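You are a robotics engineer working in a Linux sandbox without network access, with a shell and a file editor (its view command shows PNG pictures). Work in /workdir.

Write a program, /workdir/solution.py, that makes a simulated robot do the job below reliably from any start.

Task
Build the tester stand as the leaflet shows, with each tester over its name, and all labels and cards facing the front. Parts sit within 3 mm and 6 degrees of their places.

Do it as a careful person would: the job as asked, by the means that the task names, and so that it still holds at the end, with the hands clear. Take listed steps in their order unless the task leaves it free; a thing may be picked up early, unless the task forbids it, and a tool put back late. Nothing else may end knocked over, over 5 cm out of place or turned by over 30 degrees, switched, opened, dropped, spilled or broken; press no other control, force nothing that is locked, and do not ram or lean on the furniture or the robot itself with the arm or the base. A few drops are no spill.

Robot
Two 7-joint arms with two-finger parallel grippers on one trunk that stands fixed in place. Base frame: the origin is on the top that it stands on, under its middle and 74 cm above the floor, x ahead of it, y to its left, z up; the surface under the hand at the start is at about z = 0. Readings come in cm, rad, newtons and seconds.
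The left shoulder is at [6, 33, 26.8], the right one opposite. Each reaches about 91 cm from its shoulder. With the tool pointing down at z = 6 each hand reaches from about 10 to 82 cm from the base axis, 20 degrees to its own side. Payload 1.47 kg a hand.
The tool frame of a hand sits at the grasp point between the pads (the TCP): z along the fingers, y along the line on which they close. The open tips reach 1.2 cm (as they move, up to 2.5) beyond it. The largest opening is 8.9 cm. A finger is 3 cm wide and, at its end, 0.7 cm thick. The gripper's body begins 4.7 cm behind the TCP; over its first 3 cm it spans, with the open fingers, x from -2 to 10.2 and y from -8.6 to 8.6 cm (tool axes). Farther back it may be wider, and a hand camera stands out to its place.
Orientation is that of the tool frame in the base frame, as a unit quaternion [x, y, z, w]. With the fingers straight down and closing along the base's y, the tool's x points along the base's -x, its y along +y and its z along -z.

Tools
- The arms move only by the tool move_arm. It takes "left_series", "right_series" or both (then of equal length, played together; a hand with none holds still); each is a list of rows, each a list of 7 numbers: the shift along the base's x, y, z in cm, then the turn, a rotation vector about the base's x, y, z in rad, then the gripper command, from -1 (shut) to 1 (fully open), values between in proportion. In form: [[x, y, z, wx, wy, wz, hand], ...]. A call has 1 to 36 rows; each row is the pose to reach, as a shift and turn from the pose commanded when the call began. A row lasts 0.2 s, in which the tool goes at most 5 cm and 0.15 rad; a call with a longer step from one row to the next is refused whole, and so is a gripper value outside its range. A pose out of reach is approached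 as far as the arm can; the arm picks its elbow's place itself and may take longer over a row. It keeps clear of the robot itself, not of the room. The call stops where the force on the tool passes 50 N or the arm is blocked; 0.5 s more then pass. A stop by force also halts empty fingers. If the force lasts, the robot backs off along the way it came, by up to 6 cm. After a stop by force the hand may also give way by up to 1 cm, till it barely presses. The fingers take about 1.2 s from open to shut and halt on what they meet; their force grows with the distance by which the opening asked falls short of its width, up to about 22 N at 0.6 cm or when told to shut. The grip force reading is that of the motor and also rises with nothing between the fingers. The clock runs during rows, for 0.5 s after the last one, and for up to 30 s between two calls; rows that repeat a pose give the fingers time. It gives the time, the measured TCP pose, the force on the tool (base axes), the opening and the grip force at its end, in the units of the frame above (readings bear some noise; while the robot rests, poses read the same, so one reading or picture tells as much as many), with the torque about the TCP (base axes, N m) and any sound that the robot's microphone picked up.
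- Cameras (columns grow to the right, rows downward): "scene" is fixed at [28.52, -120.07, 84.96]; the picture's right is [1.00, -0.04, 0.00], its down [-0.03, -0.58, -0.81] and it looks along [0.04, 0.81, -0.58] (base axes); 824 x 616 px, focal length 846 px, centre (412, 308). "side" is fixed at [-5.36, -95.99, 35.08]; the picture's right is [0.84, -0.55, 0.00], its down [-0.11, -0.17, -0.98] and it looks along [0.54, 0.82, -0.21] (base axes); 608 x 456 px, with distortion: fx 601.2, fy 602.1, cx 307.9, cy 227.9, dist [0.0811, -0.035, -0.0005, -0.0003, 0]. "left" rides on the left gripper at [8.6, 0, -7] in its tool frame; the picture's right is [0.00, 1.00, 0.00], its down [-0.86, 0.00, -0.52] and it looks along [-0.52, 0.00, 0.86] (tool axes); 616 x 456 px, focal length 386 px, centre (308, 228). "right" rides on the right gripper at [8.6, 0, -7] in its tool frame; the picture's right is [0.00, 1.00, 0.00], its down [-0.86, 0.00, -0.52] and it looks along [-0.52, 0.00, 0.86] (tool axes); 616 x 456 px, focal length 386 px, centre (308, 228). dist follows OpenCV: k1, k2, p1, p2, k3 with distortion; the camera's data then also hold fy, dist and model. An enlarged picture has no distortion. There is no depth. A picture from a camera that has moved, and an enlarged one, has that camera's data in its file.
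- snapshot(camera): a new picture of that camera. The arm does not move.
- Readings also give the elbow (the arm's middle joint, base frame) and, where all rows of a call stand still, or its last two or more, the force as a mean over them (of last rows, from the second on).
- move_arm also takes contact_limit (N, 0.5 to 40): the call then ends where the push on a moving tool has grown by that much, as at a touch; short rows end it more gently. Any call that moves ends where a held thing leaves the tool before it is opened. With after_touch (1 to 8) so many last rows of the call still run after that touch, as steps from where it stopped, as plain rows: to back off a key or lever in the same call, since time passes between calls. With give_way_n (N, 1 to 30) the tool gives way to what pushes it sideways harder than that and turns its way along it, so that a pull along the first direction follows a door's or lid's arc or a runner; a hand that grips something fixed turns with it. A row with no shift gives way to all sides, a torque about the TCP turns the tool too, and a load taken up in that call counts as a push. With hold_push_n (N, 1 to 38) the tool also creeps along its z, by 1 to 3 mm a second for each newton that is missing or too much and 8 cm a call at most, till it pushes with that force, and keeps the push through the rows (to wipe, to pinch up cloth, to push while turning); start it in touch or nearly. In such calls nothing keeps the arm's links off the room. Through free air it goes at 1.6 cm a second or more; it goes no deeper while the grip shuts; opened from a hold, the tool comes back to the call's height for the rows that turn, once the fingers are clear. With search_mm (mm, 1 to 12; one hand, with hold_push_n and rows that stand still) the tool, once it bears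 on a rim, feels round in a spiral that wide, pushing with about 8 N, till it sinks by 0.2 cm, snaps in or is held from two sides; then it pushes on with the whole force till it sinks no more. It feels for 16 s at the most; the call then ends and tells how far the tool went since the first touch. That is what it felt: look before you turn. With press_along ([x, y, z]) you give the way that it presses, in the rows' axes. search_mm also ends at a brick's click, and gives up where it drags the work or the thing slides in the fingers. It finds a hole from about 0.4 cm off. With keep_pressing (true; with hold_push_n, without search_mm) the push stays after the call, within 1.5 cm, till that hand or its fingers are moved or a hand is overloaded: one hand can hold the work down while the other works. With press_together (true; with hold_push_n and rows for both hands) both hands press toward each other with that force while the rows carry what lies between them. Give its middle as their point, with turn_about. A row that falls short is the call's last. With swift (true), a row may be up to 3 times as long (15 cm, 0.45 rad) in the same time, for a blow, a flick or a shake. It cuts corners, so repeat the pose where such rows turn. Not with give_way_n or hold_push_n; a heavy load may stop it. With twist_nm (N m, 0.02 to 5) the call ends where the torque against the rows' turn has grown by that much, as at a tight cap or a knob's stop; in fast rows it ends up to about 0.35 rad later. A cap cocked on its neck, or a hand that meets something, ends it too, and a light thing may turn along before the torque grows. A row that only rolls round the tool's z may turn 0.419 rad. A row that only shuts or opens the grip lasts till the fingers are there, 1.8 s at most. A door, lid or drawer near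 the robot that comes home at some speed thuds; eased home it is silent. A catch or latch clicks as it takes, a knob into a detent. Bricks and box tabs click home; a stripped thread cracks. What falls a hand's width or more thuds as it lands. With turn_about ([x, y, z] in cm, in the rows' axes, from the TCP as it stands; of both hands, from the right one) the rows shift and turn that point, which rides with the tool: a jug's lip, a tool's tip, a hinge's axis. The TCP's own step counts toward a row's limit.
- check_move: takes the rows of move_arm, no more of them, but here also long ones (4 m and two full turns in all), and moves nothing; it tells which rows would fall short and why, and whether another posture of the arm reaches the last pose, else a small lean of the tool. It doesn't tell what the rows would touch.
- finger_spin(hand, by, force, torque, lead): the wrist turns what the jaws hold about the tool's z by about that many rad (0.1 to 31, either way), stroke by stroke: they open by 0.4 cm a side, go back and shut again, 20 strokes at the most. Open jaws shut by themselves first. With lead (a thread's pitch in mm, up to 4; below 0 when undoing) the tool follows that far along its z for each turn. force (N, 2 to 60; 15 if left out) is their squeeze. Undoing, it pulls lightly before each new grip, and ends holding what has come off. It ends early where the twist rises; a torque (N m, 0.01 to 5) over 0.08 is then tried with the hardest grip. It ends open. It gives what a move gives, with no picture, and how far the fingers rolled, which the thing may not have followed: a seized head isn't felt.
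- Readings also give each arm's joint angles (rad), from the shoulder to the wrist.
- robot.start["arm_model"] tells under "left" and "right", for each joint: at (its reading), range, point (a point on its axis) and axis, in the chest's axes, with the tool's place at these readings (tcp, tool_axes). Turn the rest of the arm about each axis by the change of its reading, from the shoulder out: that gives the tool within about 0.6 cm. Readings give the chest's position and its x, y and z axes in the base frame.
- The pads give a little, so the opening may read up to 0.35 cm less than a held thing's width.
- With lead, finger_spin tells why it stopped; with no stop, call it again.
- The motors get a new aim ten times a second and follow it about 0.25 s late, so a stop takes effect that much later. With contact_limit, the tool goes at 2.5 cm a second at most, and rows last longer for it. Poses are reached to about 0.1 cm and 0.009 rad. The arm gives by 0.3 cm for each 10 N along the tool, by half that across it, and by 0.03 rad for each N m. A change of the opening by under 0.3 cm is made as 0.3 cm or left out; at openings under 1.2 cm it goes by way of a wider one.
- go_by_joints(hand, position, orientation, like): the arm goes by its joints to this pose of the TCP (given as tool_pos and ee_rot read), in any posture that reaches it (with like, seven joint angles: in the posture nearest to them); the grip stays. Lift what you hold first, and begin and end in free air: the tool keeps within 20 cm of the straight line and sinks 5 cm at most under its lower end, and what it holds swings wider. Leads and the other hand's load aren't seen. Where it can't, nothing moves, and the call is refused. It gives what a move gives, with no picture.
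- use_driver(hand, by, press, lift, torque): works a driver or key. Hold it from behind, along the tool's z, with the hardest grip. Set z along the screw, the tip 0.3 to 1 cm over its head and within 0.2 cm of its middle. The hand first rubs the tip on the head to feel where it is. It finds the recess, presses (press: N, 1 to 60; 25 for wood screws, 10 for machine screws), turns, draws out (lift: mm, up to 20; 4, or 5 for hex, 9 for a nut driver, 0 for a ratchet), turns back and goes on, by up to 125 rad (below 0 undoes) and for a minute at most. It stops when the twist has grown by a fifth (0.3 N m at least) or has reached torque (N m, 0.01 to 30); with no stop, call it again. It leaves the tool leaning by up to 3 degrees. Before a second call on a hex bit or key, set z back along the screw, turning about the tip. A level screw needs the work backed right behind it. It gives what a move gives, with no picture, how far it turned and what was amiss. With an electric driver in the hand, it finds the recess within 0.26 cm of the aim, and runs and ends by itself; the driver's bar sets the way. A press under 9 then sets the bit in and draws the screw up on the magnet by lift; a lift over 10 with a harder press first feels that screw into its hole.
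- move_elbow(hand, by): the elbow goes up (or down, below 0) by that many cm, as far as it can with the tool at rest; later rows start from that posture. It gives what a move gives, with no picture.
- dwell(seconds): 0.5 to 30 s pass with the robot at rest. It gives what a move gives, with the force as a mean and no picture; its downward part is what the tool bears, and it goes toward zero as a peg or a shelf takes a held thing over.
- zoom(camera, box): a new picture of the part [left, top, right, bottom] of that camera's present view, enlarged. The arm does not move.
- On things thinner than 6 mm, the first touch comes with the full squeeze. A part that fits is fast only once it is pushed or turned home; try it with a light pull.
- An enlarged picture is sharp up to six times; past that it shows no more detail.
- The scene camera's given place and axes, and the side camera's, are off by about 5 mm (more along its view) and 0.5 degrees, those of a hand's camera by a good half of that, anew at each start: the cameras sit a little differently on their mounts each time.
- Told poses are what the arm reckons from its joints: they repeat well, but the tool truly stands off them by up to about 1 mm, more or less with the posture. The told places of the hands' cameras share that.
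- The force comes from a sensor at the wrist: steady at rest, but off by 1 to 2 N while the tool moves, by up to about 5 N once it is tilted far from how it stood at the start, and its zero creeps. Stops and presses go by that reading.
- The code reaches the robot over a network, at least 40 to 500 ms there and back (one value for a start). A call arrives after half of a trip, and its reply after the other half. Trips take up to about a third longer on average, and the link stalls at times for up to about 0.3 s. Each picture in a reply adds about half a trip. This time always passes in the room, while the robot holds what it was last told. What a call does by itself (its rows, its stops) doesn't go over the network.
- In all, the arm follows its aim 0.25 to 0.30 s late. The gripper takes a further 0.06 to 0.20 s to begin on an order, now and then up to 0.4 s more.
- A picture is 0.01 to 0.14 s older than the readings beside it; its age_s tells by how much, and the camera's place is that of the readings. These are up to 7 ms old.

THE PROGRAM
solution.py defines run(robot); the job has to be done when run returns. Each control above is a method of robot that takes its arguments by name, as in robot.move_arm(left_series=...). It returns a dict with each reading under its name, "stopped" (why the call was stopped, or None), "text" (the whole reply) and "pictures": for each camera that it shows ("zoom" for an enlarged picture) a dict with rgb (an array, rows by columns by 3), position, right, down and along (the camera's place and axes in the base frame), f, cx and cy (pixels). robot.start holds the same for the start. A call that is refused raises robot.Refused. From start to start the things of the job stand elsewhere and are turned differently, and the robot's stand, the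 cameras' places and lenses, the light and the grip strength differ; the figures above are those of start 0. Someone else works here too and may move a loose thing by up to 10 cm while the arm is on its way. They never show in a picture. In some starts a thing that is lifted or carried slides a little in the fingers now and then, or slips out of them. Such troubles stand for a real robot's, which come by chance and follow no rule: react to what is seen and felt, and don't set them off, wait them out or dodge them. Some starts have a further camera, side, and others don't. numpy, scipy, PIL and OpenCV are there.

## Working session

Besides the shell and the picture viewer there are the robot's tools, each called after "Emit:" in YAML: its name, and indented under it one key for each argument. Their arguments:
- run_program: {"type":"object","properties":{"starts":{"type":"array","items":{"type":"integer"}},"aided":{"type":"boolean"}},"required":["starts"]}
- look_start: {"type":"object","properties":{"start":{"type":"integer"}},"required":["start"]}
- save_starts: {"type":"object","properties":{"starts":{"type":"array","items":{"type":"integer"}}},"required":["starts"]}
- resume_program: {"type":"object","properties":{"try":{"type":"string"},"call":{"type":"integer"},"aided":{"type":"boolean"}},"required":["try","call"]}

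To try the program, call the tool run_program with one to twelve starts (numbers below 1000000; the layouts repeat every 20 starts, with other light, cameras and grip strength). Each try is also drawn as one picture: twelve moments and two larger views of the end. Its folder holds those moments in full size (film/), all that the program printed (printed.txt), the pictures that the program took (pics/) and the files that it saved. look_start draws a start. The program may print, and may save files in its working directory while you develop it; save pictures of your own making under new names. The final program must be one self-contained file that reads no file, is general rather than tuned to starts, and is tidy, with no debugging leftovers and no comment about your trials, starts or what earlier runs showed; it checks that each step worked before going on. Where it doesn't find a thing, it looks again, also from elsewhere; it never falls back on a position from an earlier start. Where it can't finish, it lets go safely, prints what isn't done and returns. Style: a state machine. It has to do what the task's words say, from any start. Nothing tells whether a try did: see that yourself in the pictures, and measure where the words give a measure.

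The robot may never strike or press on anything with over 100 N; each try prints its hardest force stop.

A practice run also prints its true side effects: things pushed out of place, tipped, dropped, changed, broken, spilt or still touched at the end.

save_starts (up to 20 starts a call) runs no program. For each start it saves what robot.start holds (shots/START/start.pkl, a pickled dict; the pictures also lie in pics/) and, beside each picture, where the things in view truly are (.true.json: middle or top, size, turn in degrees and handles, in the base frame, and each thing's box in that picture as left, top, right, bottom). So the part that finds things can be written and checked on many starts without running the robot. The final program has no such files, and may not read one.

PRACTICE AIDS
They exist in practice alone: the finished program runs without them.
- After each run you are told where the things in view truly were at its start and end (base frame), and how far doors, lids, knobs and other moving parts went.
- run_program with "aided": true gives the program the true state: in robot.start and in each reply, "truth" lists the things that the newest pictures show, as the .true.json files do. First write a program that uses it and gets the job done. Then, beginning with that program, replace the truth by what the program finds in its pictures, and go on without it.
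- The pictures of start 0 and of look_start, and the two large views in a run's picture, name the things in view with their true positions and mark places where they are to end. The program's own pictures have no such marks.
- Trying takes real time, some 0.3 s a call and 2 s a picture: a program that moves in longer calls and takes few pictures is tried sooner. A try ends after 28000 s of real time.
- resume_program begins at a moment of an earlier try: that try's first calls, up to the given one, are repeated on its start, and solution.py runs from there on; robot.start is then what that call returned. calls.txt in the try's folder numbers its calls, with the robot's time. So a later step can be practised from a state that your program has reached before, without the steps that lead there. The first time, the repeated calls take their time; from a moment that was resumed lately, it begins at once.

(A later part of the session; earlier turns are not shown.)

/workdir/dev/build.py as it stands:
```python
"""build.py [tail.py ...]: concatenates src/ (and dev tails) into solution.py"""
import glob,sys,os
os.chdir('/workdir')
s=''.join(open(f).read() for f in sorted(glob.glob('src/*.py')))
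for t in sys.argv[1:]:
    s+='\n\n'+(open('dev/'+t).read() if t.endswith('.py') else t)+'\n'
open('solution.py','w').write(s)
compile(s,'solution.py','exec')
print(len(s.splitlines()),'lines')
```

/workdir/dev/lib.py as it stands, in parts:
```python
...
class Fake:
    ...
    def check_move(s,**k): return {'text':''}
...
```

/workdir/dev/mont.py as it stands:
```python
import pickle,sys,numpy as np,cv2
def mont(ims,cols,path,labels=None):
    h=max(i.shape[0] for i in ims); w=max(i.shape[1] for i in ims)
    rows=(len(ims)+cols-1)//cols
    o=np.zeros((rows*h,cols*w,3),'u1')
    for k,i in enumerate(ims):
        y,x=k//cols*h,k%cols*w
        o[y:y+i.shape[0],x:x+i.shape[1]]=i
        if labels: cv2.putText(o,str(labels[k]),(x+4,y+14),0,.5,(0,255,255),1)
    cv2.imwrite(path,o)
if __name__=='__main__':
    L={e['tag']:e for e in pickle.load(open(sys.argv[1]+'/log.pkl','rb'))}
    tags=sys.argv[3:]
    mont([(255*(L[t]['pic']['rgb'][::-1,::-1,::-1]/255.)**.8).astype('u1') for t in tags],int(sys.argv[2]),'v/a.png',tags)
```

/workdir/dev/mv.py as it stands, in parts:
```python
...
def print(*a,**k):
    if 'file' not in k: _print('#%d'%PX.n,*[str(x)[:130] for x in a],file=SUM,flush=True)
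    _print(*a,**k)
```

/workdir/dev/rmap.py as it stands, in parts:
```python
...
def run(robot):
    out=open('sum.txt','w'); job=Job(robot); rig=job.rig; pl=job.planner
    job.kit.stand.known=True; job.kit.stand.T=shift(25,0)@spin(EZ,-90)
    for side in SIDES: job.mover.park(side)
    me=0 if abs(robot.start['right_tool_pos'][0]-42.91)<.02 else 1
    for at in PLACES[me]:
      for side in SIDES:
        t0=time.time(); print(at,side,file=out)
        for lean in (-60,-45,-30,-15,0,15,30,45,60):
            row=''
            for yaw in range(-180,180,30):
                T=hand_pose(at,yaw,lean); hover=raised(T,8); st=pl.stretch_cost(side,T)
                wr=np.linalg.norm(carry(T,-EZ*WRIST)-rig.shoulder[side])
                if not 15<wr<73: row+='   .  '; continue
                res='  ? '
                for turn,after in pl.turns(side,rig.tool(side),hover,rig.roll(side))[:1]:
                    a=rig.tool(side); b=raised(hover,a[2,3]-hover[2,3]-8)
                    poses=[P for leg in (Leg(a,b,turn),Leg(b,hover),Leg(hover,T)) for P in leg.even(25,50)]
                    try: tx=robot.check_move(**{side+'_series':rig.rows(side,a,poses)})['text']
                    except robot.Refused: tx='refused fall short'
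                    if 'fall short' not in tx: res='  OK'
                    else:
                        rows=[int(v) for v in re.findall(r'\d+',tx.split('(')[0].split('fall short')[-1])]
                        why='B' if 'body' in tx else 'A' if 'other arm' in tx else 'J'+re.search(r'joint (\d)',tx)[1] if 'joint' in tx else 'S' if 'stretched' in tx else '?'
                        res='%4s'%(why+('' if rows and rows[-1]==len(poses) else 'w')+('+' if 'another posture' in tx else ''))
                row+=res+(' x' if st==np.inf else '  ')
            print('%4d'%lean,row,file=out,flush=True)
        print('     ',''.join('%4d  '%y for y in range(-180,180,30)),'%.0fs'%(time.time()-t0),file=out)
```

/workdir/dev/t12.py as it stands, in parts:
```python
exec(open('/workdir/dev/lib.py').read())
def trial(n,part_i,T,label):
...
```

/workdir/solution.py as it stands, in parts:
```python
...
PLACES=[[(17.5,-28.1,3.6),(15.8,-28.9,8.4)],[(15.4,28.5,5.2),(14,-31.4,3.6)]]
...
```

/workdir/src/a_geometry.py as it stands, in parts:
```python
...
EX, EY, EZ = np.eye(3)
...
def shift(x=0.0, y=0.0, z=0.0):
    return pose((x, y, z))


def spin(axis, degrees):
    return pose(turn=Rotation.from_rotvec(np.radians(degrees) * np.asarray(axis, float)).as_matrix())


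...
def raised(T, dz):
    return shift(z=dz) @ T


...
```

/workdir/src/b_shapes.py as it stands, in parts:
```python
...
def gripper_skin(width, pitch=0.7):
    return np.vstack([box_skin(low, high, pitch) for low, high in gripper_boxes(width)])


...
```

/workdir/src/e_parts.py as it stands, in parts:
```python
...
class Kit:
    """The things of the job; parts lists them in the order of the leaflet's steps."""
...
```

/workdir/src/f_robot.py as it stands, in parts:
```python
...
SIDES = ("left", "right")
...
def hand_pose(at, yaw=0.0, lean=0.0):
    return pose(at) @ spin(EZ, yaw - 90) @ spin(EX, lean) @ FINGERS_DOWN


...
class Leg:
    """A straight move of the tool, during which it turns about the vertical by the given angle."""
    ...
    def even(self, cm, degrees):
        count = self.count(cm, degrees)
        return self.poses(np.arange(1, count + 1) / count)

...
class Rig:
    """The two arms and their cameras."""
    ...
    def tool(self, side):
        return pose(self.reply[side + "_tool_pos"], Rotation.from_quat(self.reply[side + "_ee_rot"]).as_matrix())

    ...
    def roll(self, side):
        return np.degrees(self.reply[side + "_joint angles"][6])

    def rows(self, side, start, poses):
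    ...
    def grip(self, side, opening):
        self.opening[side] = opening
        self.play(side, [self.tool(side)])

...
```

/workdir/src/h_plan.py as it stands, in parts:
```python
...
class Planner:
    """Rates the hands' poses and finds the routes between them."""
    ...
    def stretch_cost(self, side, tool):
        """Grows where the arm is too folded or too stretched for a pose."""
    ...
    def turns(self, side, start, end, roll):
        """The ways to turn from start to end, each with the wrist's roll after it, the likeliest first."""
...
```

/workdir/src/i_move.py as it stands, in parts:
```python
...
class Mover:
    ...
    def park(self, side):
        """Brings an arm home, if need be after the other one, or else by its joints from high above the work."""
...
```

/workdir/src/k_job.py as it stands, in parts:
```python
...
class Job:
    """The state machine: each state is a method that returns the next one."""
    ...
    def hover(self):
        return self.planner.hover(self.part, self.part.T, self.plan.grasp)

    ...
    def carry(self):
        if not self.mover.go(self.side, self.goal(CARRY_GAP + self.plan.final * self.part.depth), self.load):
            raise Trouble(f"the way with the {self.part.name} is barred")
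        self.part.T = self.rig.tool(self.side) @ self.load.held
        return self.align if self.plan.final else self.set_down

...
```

```bash
cd /workdir; cat runs/047_start*/sum.txt
```

```text
(17.5, -28.1, 3.6) left
 -60    A x   A x   .     .     .     .    OK    OK    OK     B     A     A x
 -45    A x   S x   .     .     .     .    OK    OK    OK     A     A     A x
 -30    A x   S x   S x   .     .     S    OK    OK    OK     A     A     A x
 -15    A x   A x   S x  J7     S     S     A x   A x   A     A     A     A x
   0    A     A    A+     A     A     A     A x   A x   A     A     A     A  
  15   OK    OK    OK     A     A     A x   A x   A x   S x   S     S     S  
  30   OK    OK    OK    J1     A     A x   A x   S x   S x   .     .     S  
  45   OK    OK    OK    J1     A     A x   A x   A x   .     .     .     .  
  60   OK    OK    OK    J1     A     A x   A x   A x   .     .     .     .  
      -180  -150  -120   -90   -60   -30     0    30    60    90   120   150   49s
(17.5, -28.1, 3.6) right
 -60    B x   .     B x   B x   B     B    OK    OK    OK     B     B     B x
 -45    .     .     .     B x   B     B    OK    OK    OK     B     B     B x
 -30    .     .     .     .     B     B    OK    OK    OK     B     B x   .  
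 -15    .     .     .     .     .     B     B x   B x   B     B x   .     .  
   0    .     .     .     .     .     .     .     .     .     .     .     .  
  15   OK    OK    OK     B x   .     .     .     .     .     .     .     B  
  30   OK    OK    OK     B     B x   .     .     .     .     .     B     B  
  45   OK    OK    OK     B     B     B x   .     .     .     B x   B     B  
  60   OK    OK    OK     B     B     B x   B x   .     B x   B x   B     B  
      -180  -150  -120   -90   -60   -30     0    30    60    90   120   150   25s
(15.8, -28.9, 8.4) left
 -60    A x   .     .     .     .     .     B    OK     A     A     B x   A x
 -45    B x   S x   .     .     .     .     B    OK     A     A     A x   A x
 -30    A x   S x   S x   .     .     S x   A x   A x   A     A     A x   B x
 -15    A x   A x   S x  J7 x   S x   S     A x   A x   A x   A x   A x   A x
   0    A x   A x   A x   A x   A x   A x   A x   A x   A x   A x   A x   A x
  15    A    OK     A     A     A x   A x   A x   A x   S x   S x   S x   S  
  30    B    OK     A    J1     A x   A x   A x   A x   S x   .     .     S x
  45    B    OK     A    J1     A x   A x   A x   A x   .     .     .     .  
  60    B    OK     A    J1     A x   A x   A x   .     .     .     .     .  
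      -180  -150  -120   -90   -60   -30     0    30    60    90   120   150   55s
(15.8, -28.9, 8.4) right
 -60    .     .     B x   B x   B     B    J7    OK     B     B     B x   B x
 -45    .     .     .     B x   B     B     B    OK     B     B     B x   .  
 -30    .     .     .     .     B x   B     B x   B x   B     B     B x   .  
 -15    .     .     .     .     .     B x   B x   B x   B x   B x   .     .  
   0    .     .     .     .     .     .     .     .     .     .     .     .  
  15    B    OK     B     B x   .     .     .     .     .     .     .     B x
  30    B    OK     B     B     B x   .     .     .     .     .     B x   B  
  45    B    OK     B     B     B x   .     .     .     .     B x   B     B  
  60    B    OK     B     B     B x   B x   .     .     B x   B x   B     B  
      -180  -150  -120   -90   -60   -30     0    30    60    90   120   150   26s
(15.4, 28.5, 5.2) left
 -60    B x   B x   B x   B     B    OK     B     B     B     B x   B x   .  
 -45    .     .     B x   B     B    OK     B     B     B x   B x   .     .  
 -30    .     .     B x   B     B     B x   B x   B     B x   .     .     .  
 -15    .     .     .     .     B x   B x   B x   B x   .     .     .     .  
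   0    .     .     .     .     .     .     .     .     .     .     .     .  
  15    B x   B x   .     .     .     .     .     .     .     .     B x  OK x
  30    B     B     B x   .     .     .     .     .     B x   B     B    OK  
  45    B     B     B x   B x   .     .     .     .     B x   B     B    OK  
  60    B     B     B     B x   B x   .     B x   B x   B x   B     B    OK  
      -180  -150  -120   -90   -60   -30     0    30    60    90   120   150   29s
(15.4, 28.5, 5.2) right
 -60    A x   A x   A x   A     A    OK     A     .     .     .     .     .  
 -45    A x   A x   A x   A     A    OK     A     .     .     .     .     A x
 -30    B x   A x   A x   A     A     A x   A x   S     .     .     S x   S x
 -15    A x   A x   A x   A x   A x   A x   A x   S x   S x  J7 x   S x   A x
   0    A x   A x   A x   A x   A x   A x   A x   A x   A x   A x   A x   A x
  15    A     S     S x   S x   S x   A x   A x   A x   A x   A     A    OK  
  30    A     S     .     .     S x   A x   A x   A x   A x  J1     A    OK  
  45    A     .     .     .     .     A x   A x   A x   A x  J1     A    OK  
  60    A     .     .     .     .     .     A x   A x   A x  J1     A    OK  
      -180  -150  -120   -90   -60   -30     0    30    60    90   120   150   60s
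(14, -31.4, 3.6) left
 -60    A x   .     .     .     .     .     S x   A x   A x   A x   B x   A x
 -45    A x   .     .     .     .     .     S x   A x   A x   A x   A x   A x
 -30    A x   S x   .     .     .     .     S x   A x   A x   A x   A x   B x
 -15    A x   S x   S x  J7 x   S x   S x   S x   A x   A x   A x   A x   A x
   0    A x   A x   A x   A x   A x   A x   A x   A x   A x   A x   A x   A x
  15    S x   A x   A x   A x   A x   A x   A x   S x   S x   S x   S x   S x
  30    S x   A x   A x   A x   A x   A x   A x   A x   .     .     .     .  
  45    S x   A x   A x  J1 x   A x   A x   A x   .     .     .     .     .  
  60    S x   A x   A x  J7 x   A x   A x   A x   .     .     .     .     .  
      -180  -150  -120   -90   -60   -30     0    30    60    90   120   150   66s
(14, -31.4, 3.6) right
 -60    B x   B x   B x   B x   B x   B x   B x   B x   B x   B x   B x   B x
 -45    .     .     .     B x   B x   B x   B x   B x   B x   B x   B x   .  
 -30    .     .     .     .     B x   B x   B x   B x   B x   B x   .     .  
 -15    .     .     .     .     .     .     .     .     .     .     .     .  
   0    .     .     .     .     .     .     .     .     .     .     .     .  
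  15    .     .     .     .     .     .     .     .     .     .     .     .  
  30    B x   B x   B x   B x   .     .     .     .     .     .     B x   B x
  45    B x   B x   B x   B x   B x   .     .     .     .     B x   B x   B x
  60    B x   B x   B x   B x   B x   B x   B x   B x   B x   B x   B x   B x
      -180  -150  -120   -90   -60   -30     0    30    60    90   120   150   28s
```

```bash
cd /workdir && cat > dev/t15.py <<'E'
exec(open('/workdir/dev/lib.py').read())
import re
rig=Rig(Fake(0)); D=[]
for f in sorted(glob.glob('/workdir/runs/047_start*/sum.txt')):
    for l in open(f):
        if l[0]=='(': at=eval(l[:l.index(')')+1]); side=l.split()[-1]
        elif l[:4].strip():
            lean=int(l[:4])
            for i,yaw in enumerate(range(-180,180,30)):
                c=l[5+6*i:9+6*i].strip()
                if c in('OK','A','B'): D.append((side,hand_pose(at,yaw,lean),c,at,yaw,lean))
def gaps(T,w,zmax=99):
    P=carry(T,gripper_skin(w,1.0)); P=P[P[:,2]<zmax]; col=np.array([6,33*np.sign(T[1,3])])
    return np.linalg.norm(P[:,:2]-col,axis=1).min()
if __name__=='__main__':
  for w,zmax in ((3.0,99),(8.9,99),(8.9,15),(3.0,15)):
    ok=sorted(round(gaps(T,w,zmax),1) for s,T,c,*_ in D if c=='OK'); bad=sorted((round(gaps(T,w,zmax),1),s[0],at[0],y,le) for s,T,c,at,y,le in D if c!='OK')
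    print(w,zmax,'ok',[float(v) for v in ok[:12]],'\n  bad',[tuple(map(str,b)) for b in bad[-12:]])
E
python3 dev/t15.py | tr -d "'"
```

```text
3.0 99 ok [7.0, 7.0, 7.2, 7.2, 7.2, 7.2, 7.4, 7.4, 7.5, 7.5, 7.5, 7.5] 
  bad [(8.8, l, 17.5, 90, -45), (8.8, r, 17.5, -30, -30), (8.8, r, 17.5, 90, -45), (9.0, r, 17.5, -90, 45), (9.1, r, 17.5, -30, -60), (9.1, r, 17.5, -30, -45), (9.1, r, 17.5, 150, 45), (9.1, r, 17.5, 150, 60), (9.2, l, 17.5, 90, -60), (9.2, r, 17.5, -90, 60), (9.2, r, 17.5, 90, -60), (9.3, r, 17.5, 150, 30)]
8.9 99 ok [7.0, 7.0, 7.2, 7.2, 7.2, 7.2, 7.4, 7.4, 7.8, 7.8, 8.0, 8.0] 
  bad [(7.7, l, 15.4, 0, -60), (7.7, r, 15.4, -180, 60), (7.7, r, 15.4, 0, -60), (7.9, l, 15.8, -180, 30), (7.9, l, 15.8, -180, 45), (7.9, l, 15.8, 0, -45), (7.9, r, 15.8, -180, 30), (7.9, r, 15.8, -180, 45), (7.9, r, 15.8, 0, -45), (8.1, l, 15.8, -180, 60), (8.1, l, 15.8, 0, -60), (8.1, r, 15.8, -180, 60)]
8.9 15 ok [7.0, 7.0, 7.2, 7.2, 7.2, 7.2, 7.8, 7.8, 8.5, 8.5, 8.5, 8.5] 
  bad [(8.1, l, 15.8, -180, 60), (8.1, l, 15.8, 0, -60), (8.1, l, 15.8, 0, -15), (8.1, r, 15.8, -180, 15), (8.1, r, 15.8, -180, 60), (8.1, r, 15.8, 0, -15), (8.9, l, 15.8, 30, -15), (8.9, r, 15.8, 30, -15), (9.2, l, 15.8, 30, -30), (9.2, r, 15.8, 30, -30), (9.3, l, 15.4, -30, -30), (9.3, r, 15.4, -30, -30)]
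3.0 15 ok [7.0, 7.0, 7.2, 7.2, 7.2, 7.2, 7.5, 7.5, 7.5, 7.5, 7.6, 7.6] 
  bad [(8.8, l, 17.5, 90, -45), (8.8, r, 17.5, -30, -30), (8.8, r, 17.5, 90, -45), (9.0, r, 17.5, -90, 45), (9.1, r, 17.5, -30, -60), (9.1, r, 17.5, -30, -45), (9.1, r, 17.5, 150, 45), (9.1, r, 17.5, 150, 60), (9.2, l, 17.5, 90, -60), (9.2, r, 17.5, -90, 60), (9.2, r, 17.5, 90, -60), (9.3, r, 17.5, 150, 30)]
```

```bash
cd /workdir && cat > dev/t16.py <<'E'
__name__='x'; exec(open('/workdir/dev/t15.py').read())
Ts=np.array([d[1] for d in D]); ok=np.array([d[2]=='OK' for d in D]); print(len(D),ok.sum())
col=np.array([[6,33*np.sign(T[1,3])] for T in Ts])
def dist(p): return np.linalg.norm((Ts@[*p,1])[:,:2]-col,axis=1)
res=[]
for L in np.arange(2,12,1.):
  for zb in np.arange(-14,2,1.):
    for x in(-2,0,2):
      a=np.minimum(dist((x,L,zb)),dist((x,-L,zb)))
      th=a[ok].min(); res.append((int((a[~ok]>=th).sum()),L,zb,x,round(th,1)))
res.sort(); print(res[:10])
_,L,zb,x,th=res[0]; a=np.minimum(dist((x,L,zb)),dist((x,-L,zb)))
for d,v in zip(D,a):
    if d[2]!='OK' and v>=th-.05: print(d[0],d[2:],round(v,1))
print(np.sort(a[ok]).round(1)[:20])
E
python3 dev/t16.py | sed 's/np.float64//g'
```

```text
502 66
[(30, (4.0), (-2.0), 0, (11.1)), (31, (4.0), (-1.0), 0, (10.8)), (32, (3.0), (-1.0), 0, (10.9)), (37, (3.0), (-2.0), 0, (11.1)), (43, (4.0), (-3.0), 0, (11.3)), (46, (5.0), (-2.0), 0, (10.8)), (46, (5.0), (-1.0), 0, (10.6)), (49, (3.0), (-3.0), 0, (11.4)), (49, (3.0), (0.0), 0, (10.6)), (49, (4.0), (0.0), 0, (10.6))]
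left ('A', (17.5, -28.1, 3.6), -150, -15) 12.2
left ('A', (17.5, -28.1, 3.6), 0, -15) 12.1
left ('A', (17.5, -28.1, 3.6), 30, -15) 13.2
left ('A', (17.5, -28.1, 3.6), 60, -15) 11.1
left ('A', (17.5, -28.1, 3.6), -180, 0) 11.5
left ('A', (17.5, -28.1, 3.6), -150, 0) 12.7
left ('A', (17.5, -28.1, 3.6), 0, 0) 11.5
left ('A', (17.5, -28.1, 3.6), 30, 0) 12.7
left ('A', (17.5, -28.1, 3.6), 30, 15) 12.2
left ('A', (17.5, -28.1, 3.6), 30, 45) 11.3
right ('B', (17.5, -28.1, 3.6), 0, -15) 12.1
right ('B', (17.5, -28.1, 3.6), 30, -15) 13.2
right ('B', (17.5, -28.1, 3.6), 60, -15) 11.1
left ('B', (15.8, -28.9, 8.4), 0, -60) 11.5
left ('B', (15.8, -28.9, 8.4), 0, -45) 11.2
left ('A', (15.8, -28.9, 8.4), 30, -30) 11.8
left ('A', (15.8, -28.9, 8.4), 30, -15) 11.4
left ('B', (15.8, -28.9, 8.4), -180, 45) 11.2
left ('B', (15.8, -28.9, 8.4), -180, 60) 11.5
right ('B', (15.8, -28.9, 8.4), 0, -45) 11.2
right ('B', (15.8, -28.9, 8.4), 30, -30) 11.8
right ('B', (15.8, -28.9, 8.4), 30, -15) 11.4
right ('B', (15.8, -28.9, 8.4), -180, 45) 11.2
right ('B', (15.8, -28.9, 8.4), -180, 60) 11.5
left ('B', (15.4, 28.5, 5.2), 0, -60) 11.1
left ('B', (15.4, 28.5, 5.2), -30, -30) 11.8
left ('B', (15.4, 28.5, 5.2), -30, -15) 11.4
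left ('B', (15.4, 28.5, 5.2), -180, 60) 11.1
right ('A', (15.4, 28.5, 5.2), 0, -60) 11.1
right ('A', (15.4, 28.5, 5.2), -30, -30) 11.8
right ('A', (15.4, 28.5, 5.2), -30, -15) 11.4
right ('A', (15.4, 28.5, 5.2), -180, 60) 11.1
[11.1 11.1 11.4 11.4 11.4 11.4 11.5 11.5 11.5 11.5 11.8 11.8 11.8 11.8 11.9 11.9 11.9 11.9 12.1 12.1]
```

```bash
cd /workdir && python3 - <<'E'
s=open('dev/rmap.py').read()
s=s.replace("    for at in PLACES[me]:","    for side in SIDES:\n        if me: rig.grip(side,2.0)\n        else: rig.opening[side]=2.0\n    for at in PLACES[me]:")
s=s.replace("(-60,-45,-30,-15,0,15,30,45,60)","(-45,-30,-15,15,30)").replace("      for side in SIDES:\n        t0","      for side in ['left' if at[1]<0 else 'right']:\n        t0")
open('dev/rmap2.py','w').write(s)
E
python3 dev/build.py "PLACES=[[(17.5,-28.1,3.6),(15.4,28.5,5.2)]]*2" rmap2.py
```

```text
2635 lines
```

Emit:
run_program:
  starts: [0,1]
  aided: true

```text
start 0: the program ran to its end; ended at 28 s after 110 calls; force stops 0; side effects: none; picture: runs/048_start0/film.png
truly, at the start (base frame, cm): tester stand middle [27.4, -1.3, 1.2], turned -88.0 degrees; plinth middle [25.0, -17.7, 2.2], turned -179.0 degrees; night lotion tester middle [36.3, -28.3, 5.9], turned -90.0 degrees; hand lotion tester middle [26.7, -28.3, 5.4], turned -90.0 degrees; foot talc tester middle [36.3, -19.0, 4.8], turned -90.0 degrees; grooved post middle [31.0, 35.4, 5.8], turned -93.0 degrees; grooved post middle [30.3, 22.4, 5.8], turned -93.0 degrees; header card middle [37.3, 28.5, 9.3], turned -93.0 degrees; price ticket middle [25.4, 29.2, 2.7], turned -93.0 degrees; tester board middle [31.5, -23.5, 0.3], turned -90.0 degrees; tester stand leaflet middle [60.8, -35.9, 13.3],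 turned -92.0 degrees; baby t-shirt middle [54.1, 3.0, 3.8], its own corners (two of the hem, then the upper outer ends) [[49.3, -0.6, 0.6], [52.6, 0.8, 0.6], [62.3, -2.1, 1.1], [50.5, 12.2, 0.5]], the middle of its top edge [62.2, 7.5, 1.1], 24% lying open; card board middle [31.2, 28.9, 1.9], turned -93.0 degrees; linen basket middle [53.5, 4.0, 3.5], turned -90.0 degrees
truly, at the end (base frame, cm): tester stand middle [27.4, -1.3, 1.2], turned -88.0 degrees; plinth middle [25.0, -17.7, 2.2], turned -179.0 degrees; night lotion tester middle [36.3, -28.3, 5.9], turned -90.0 degrees; hand lotion tester middle [26.7, -28.3, 5.4], turned -90.0 degrees; foot talc tester middle [36.3, -19.0, 4.8], turned -90.0 degrees; grooved post middle [31.0, 35.4, 5.8], turned -93.0 degrees; grooved post middle [30.3, 22.4, 5.8], turned -93.0 degrees; header card middle [37.3, 28.5, 9.3], turned -93.0 degrees; pump head middle [31.0, -72.0, 18.9], turned -90.0 degrees; screw collar middle [31.0, -70.0, 13.5], turned -90.0 degrees; lotion pump middle [31.0, -70.0, 12.0], turned -90.0 degrees; bulk lotion bottle middle [31.0, -70.0, 6.9], turned -90.0 degrees; tester stand leaflet middle [60.8, -35.9, 13.3], turned -92.0 degrees; card board middle [31.2, 28.9, 1.9], turned -93.0 degrees

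start 1: the program ran to its end; ended at 55 s after 110 calls; force stops 0; side effects: none; picture: runs/048_start1/film.png
truly, at the start (base frame, cm): tester stand middle [22.7, -5.2, 1.2], turned -97.0 degrees; plinth middle [18.9, -27.2, 2.2], turned 5.0 degrees; night lotion tester middle [31.3, -33.3, 5.9], turned -90.0 degrees; hand lotion tester middle [22.5, -35.3, 5.4], turned 165.0 degrees; foot talc tester middle [33.3, -26.7, 4.8], turned 39.0 degrees; grooved post middle [25.0, 28.4, 5.8], turned -86.0 degrees; grooved post middle [25.9, 15.4, 5.8], turned -86.0 degrees; header card middle [32.1, 22.3, 9.3], turned -86.0 degrees; price ticket middle [20.1, 21.5, 2.7], turned -86.0 degrees; tester stand leaflet middle [51.7, -41.4, 13.3], turned -92.0 degrees; baby t-shirt middle [49.1, -2.0, 3.8], its own corners (two of the hem, then the upper outer ends) [[44.3, -5.6, 0.6], [47.6, -4.2, 0.6], [57.3, -7.1, 1.1], [45.5, 7.2, 0.5]], the middle of its top edge [57.2, 2.5, 1.1], 24% lying open; linen basket middle [48.5, -1.0, 3.5], turned -90.0 degrees; tester board middle [26.5, -28.5, 0.3], turned -90.0 degrees; card board middle [25.9, 21.9, 1.9], turned -86.0 degrees
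truly, at the end (base frame, cm): tester stand middle [22.7, -5.2, 1.2], turned -97.0 degrees; plinth middle [18.9, -27.2, 2.2], turned 5.0 degrees; night lotion tester middle [31.3, -33.3, 5.9], turned -90.0 degrees; hand lotion tester middle [22.5, -35.3, 5.4], turned 165.0 degrees; foot talc tester middle [33.3, -26.7, 4.8], turned 39.0 degrees; grooved post middle [25.0, 28.4, 5.8], turned -86.0 degrees; grooved post middle [25.9, 15.4, 5.8], turned -86.0 degrees; header card middle [32.1, 22.3, 9.3], turned -86.0 degrees; price ticket middle [20.1, 21.5, 2.7], turned -86.0 degrees; pump head middle [26.0, -77.0, 18.9], turned -90.0 degrees; tester stand leaflet middle [51.7, -41.4, 13.3], turned -92.0 degrees; screw collar middle [26.0, -75.0, 13.5], turned -90.0 degrees; lotion pump middle [26.0, -75.0, 12.0], turned -90.0 degrees; bulk lotion bottle middle [26.0, -75.0, 6.9], turned -90.0 degrees; tester board middle [26.5, -28.5, 0.3], turned -90.0 degrees
```

```bash
cd /workdir; cat runs/048_start*/sum.txt
```

```text
(17.5, -28.1, 3.6) left
 -45    A x   S x   .     .     .     .    OK    OK    OK     B     A     A x
 -30    A x   S x   S x   .     .     S    OK    OK    OK     A     A     A x
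 -15    A x   A x   S x  J7     S     S     A x   A x   A     A     A     A x
  15   OK    OK    OK     A     A     A x   A x   A x   S x   S     S     S  
  30   OK    OK    OK    J1     A     A x   A x   S x   S x   .     .     S  
      -180  -150  -120   -90   -60   -30     0    30    60    90   120   150   30s
(15.4, 28.5, 5.2) right
 -45    A x   A x   A x   A     A    OK     A     .     .     .     .     B x
 -30    A x   B x   A x   A     A     A x   A x   S     .     .     S x   S x
 -15    A x   A x   A x   A x   A x   A x   A x   S x   S x  J7 x   S x   A x
  15    A     S     S x   S x   S x   A x   A x   A x   A x   A     A    OK  
  30    A     S     .     .     S x   A x   A x   A x   A x  J1     A    OK  
      -180  -150  -120   -90   -60   -30     0    30    60    90   120   150   34s
(17.5, -28.1, 3.6) left
 -45    A x   S x   .     .     .     .    OK    OK    OK    OK     A     A x
 -30    A x   S x   S x   .     .   Sw+    OK    A+    OK    OK     A     A x
 -15    A x   A x   S x  J7     S   Sw+     A x   A x   A     B     A     A x
  15   OK    OK    OK     B     A     A x   A x   A x   S x   S     S   Sw+  
  30   OK    OK    OK   J1+     A     A x   A x   S x   S x   .     .   Sw+  
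      -180  -150  -120   -90   -60   -30     0    30    60    90   120   150   31s
(15.4, 28.5, 5.2) right
 -45    A x   A x   A x   A     B     B     B     .     .     .     .     A x
 -30    A x   A x   A x   A     A     A x   A x   S     .     .     S x   S x
 -15    A x   A x   A x   A x   A x   A x   A x   S x   S x  J7 x   S x   A x
  15    B     S     S x   S x   S x   A x   A x   A x   A x   A     B    OK  
  30    B     S     .     .     S x   A x   A x   A x   A x  J1     B     B  
      -180  -150  -120   -90   -60   -30     0    30    60    90   120   150   40s
```

```bash
cd /workdir && cat > dev/rsamp.py <<'E'
import time,re,random,pickle
def run(robot):
    job=Job(robot); rig=job.rig; pl=job.planner; R=random.Random(); U=R.uniform; D=[]
    job.kit.stand.known=True; job.kit.stand.T=shift(25,0)@spin(EZ,-90)
    for side in SIDES: job.mover.park(side)
    me=0 if abs(robot.start['right_tool_pos'][0]-42.91)<.02 else 1
    for side in SIDES: rig.grip(side,(5.9,2.0)[me])
    t0=time.time()
    while time.time()-t0<280:
        side=R.choice(SIDES); sg=R.choice((1,-1)); a=np.radians(U(-25,70)); d=U(9.5,18)
        at=(6+d*np.cos(a),sg*(33-d*np.sin(a)),U(3,10)); yaw=U(-180,180); lean=U(-60,60)
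        T=hand_pose(at,yaw,lean); hover=raised(T,8); st=pl.stretch_cost(side,T)
        if st==np.inf: continue
        for turn,after in pl.turns(side,rig.tool(side),hover,rig.roll(side))[:1]:
            s=rig.tool(side); b=raised(hover,s[2,3]-hover[2,3]-8)
            poses=[P for leg in (Leg(s,b,turn),Leg(b,hover),Leg(hover,T)) for P in leg.even(25,50)]
            try: tx=robot.check_move(**{side+'_series':rig.rows(side,s,poses)})['text']
            except robot.Refused: continue
            D.append((side,at,yaw,lean,st,len(poses),tx[:400]))
    pickle.dump(D,open('samp.pkl','wb'))
E
python3 dev/build.py rsamp.py
```

```text
2620 lines
```

Emit:
run_program:
  starts: [0,1]
  aided: true

```text
start 0: the program ran to its end; ended at 137 s after 730 calls; force stops 0; side effects: none; picture: runs/049_start0/film.png
truly, at the start (base frame, cm): tester stand middle [27.4, -1.3, 1.2], turned -88.0 degrees; plinth middle [25.0, -17.7, 2.2], turned -179.0 degrees; night lotion tester middle [36.3, -28.3, 5.9], turned -90.0 degrees; hand lotion tester middle [26.7, -28.3, 5.4], turned -90.0 degrees; foot talc tester middle [36.3, -19.0, 4.8], turned -90.0 degrees; grooved post middle [31.0, 35.4, 5.8], turned -93.0 degrees; grooved post middle [30.3, 22.4, 5.8], turned -93.0 degrees; header card middle [37.3, 28.5, 9.3], turned -93.0 degrees; price ticket middle [25.4, 29.2, 2.7], turned -93.0 degrees; tester board middle [31.5, -23.5, 0.3], turned -90.0 degrees; tester stand leaflet middle [60.8, -35.9, 13.3], turned -92.0 degrees; baby t-shirt middle [54.1, 3.0, 3.8], its own corners (two of the hem, then the upper outer ends) [[49.3, -0.6, 0.6], [52.6, 0.8, 0.6], [62.3, -2.1, 1.1], [50.5, 12.2, 0.5]], the middle of its top edge [62.2, 7.5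, 1.1], 24% lying open; card board middle [31.2, 28.9, 1.9], turned -93.0 degrees; linen basket middle [53.5, 4.0, 3.5], turned -90.0 degrees
truly, at the end (base frame, cm): tester stand middle [27.4, -1.3, 1.2], turned -88.0 degrees; plinth middle [25.0, -17.7, 2.2], turned -179.0 degrees; night lotion tester middle [36.3, -28.3, 5.9], turned -90.0 degrees; hand lotion tester middle [26.7, -28.3, 5.4], turned -90.0 degrees; foot talc tester middle [36.3, -19.0, 4.8], turned -90.0 degrees; grooved post middle [31.0, 35.4, 5.8], turned -93.0 degrees; grooved post middle [30.3, 22.4, 5.8], turned -93.0 degrees; header card middle [37.3, 28.5, 9.3], turned -93.0 degrees; price ticket middle [25.4, 29.2, 2.7], turned -93.0 degrees; pump head middle [31.0, -72.0, 18.9], turned -90.0 degrees; screw collar middle [31.0, -70.0, 13.5], turned -90.0 degrees; lotion pump middle [31.0, -70.0, 12.0], turned -90.0 degrees; bulk lotion bottle middle [31.0, -70.0, 6.9], turned -90.0 degrees; tester stand leaflet middle [60.8, -35.9, 13.3], turned -92.0 degrees; card board middle [31.2, 28.9, 1.9], turned -93.0 degrees

start 1: the program ran to its end; ended at 305 s after 711 calls; force stops 0; side effects: none; picture: runs/049_start1/film.png
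truly, at the start (base frame, cm): tester stand middle [22.7, -5.2, 1.2], turned -97.0 degrees; plinth middle [18.9, -27.2, 2.2], turned 5.0 degrees; night lotion tester middle [31.3, -33.3, 5.9], turned -90.0 degrees; hand lotion tester middle [22.5, -35.3, 5.4], turned 165.0 degrees; foot talc tester middle [33.3, -26.7, 4.8], turned 39.0 degrees; grooved post middle [25.0, 28.4, 5.8], turned -86.0 degrees; grooved post middle [25.9, 15.4, 5.8], turned -86.0 degrees; header card middle [32.1, 22.3, 9.3], turned -86.0 degrees; price ticket middle [20.1, 21.5, 2.7], turned -86.0 degrees; tester stand leaflet middle [51.7, -41.4, 13.3], turned -92.0 degrees; baby t-shirt middle [49.1, -2.0, 3.8], its own corners (two of the hem, then the upper outer ends) [[44.3, -5.6, 0.6], [47.6, -4.2, 0.6], [57.3, -7.1, 1.1], [45.5, 7.2, 0.5]], the middle of its top edge [57.2, 2.5, 1.1], 24% lying open; linen basket middle [48.5, -1.0, 3.5], turned -90.0 degrees; tester board middle [26.5, -28.5, 0.3], turned -90.0 degrees; card board middle [25.9, 21.9, 1.9], turned -86.0 degrees
truly, at the end (base frame, cm): tester stand middle [22.7, -5.2, 1.2], turned -97.0 degrees; plinth middle [18.9, -27.2, 2.2], turned 5.0 degrees; night lotion tester middle [31.3, -33.3, 5.9], turned -90.0 degrees; hand lotion tester middle [22.5, -35.3, 5.4], turned 165.0 degrees; foot talc tester middle [33.3, -26.7, 4.8], turned 39.0 degrees; grooved post middle [25.0, 28.4, 5.8], turned -86.0 degrees; grooved post middle [25.9, 15.4, 5.8], turned -86.0 degrees; header card middle [32.1, 22.3, 9.3], turned -86.0 degrees; price ticket middle [20.1, 21.5, 2.7], turned -86.0 degrees; pump head middle [26.0, -77.0, 18.9], turned -90.0 degrees; tester stand leaflet middle [51.7, -41.4, 13.3], turned -92.0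 degrees; screw collar middle [26.0, -75.0, 13.5], turned -90.0 degrees; lotion pump middle [26.0, -75.0, 12.0], turned -90.0 degrees; bulk lotion bottle middle [26.0, -75.0, 6.9], turned -90.0 degrees; tester board middle [26.5, -28.5, 0.3], turned -90.0 degrees
```

```bash
cd /workdir; cat > dev/t17.py <<'E'
exec(open('/workdir/dev/lib.py').read())
import re
rig=Rig(Fake(0)); pl=Planner(rig,Kit())
def load(i):
    D=pickle.load(open('/workdir/runs/049_start%d/samp.pkl'%i,'rb')); out=[]
    for side,at,yaw,lean,st,n,tx in D:
        c='OK' if 'fall short' not in tx else 'B' if 'body' in tx else 'A' if 'other arm' in tx else 'J'
        out.append((side,hand_pose(at,yaw,lean),c,(at[1]>0)==(side=='left'),st,'another posture' in tx))
    return out
if __name__=='__main__':
  for i in (0,1):
    D=load(i); print(len(D),collections.Counter((d[3],d[2],d[5]) for d in D))
    D=[d for d in D if d[2]!='J' and not d[5]]
    Ts=np.array([d[1] for d in D]); ok=np.array([d[2]=='OK' for d in D]); col=np.array([[6,33*np.sign(T[1,3])] for T in Ts])
    def dist(p): return np.linalg.norm((Ts@[*p,1])[:,:2]-col,axis=1)
    C={(x,L,z):np.minimum(dist((x,L,z)),dist((x,-L,z))) for x in(-4,-2,0,2,5,9) for L in (0,2,4,6,8) for z in (2,0,-2,-4,-6,-8,-11,-14,-18,-22,-25,-30)}
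    left=~ok; print(' ok',ok.sum(),'bad',left.sum())
    for _ in range(5):
        k=max(C,key=lambda k:(left&(C[k]<np.percentile(C[k][ok],.5))).sum()); th=np.percentile(C[k][ok],.5); left=left&(C[k]>=th)
        print('  ',k,round(th,1),'bad left',left.sum(),'own',sum(d[3] for d,l in zip(D,left) if l))
E
python3 dev/t17.py
```

```text
722 Counter({(np.True_, 'OK', False): 231, (np.False_, 'OK', False): 181, (np.True_, 'B', False): 98, (np.False_, 'A', False): 93, (np.False_, 'J', True): 57, (np.False_, 'A', True): 29, (np.False_, 'B', False): 13, (np.False_, 'J', False): 13, (np.True_, 'B', True): 7})
 ok 412 bad 204
   (0, 2, -2) 11.4 bad left 85 own 40
   (0, 8, -4) 7.2 bad left 48 own 24
   (2, 0, -11) 13.9 bad left 34 own 23
   (0, 2, 2) 9.4 bad left 25 own 17
   (9, 0, -2) 7.3 bad left 21 own 13
705 Counter({(np.True_, 'OK', False): 282, (np.False_, 'OK', False): 199, (np.True_, 'B', False): 58, (np.False_, 'A', False): 58, (np.False_, 'J', True): 39, (np.False_, 'J', False): 20, (np.True_, 'B', True): 19, (np.False_, 'A', True): 17, (np.False_, 'B', False): 11, (np.False_, 'B', True): 2})
 ok 481 bad 127
   (0, 0, -6) 13.1 bad left 60 own 32
   (0, 0, 2) 10.1 bad left 34 own 12
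   (2, 8, -2) 5.5 bad left 26 own 9
   (-4, 2, -22) 9.5 bad left 20 own 9
   (9, 0, -6) 8.9 bad left 15 own 6
```

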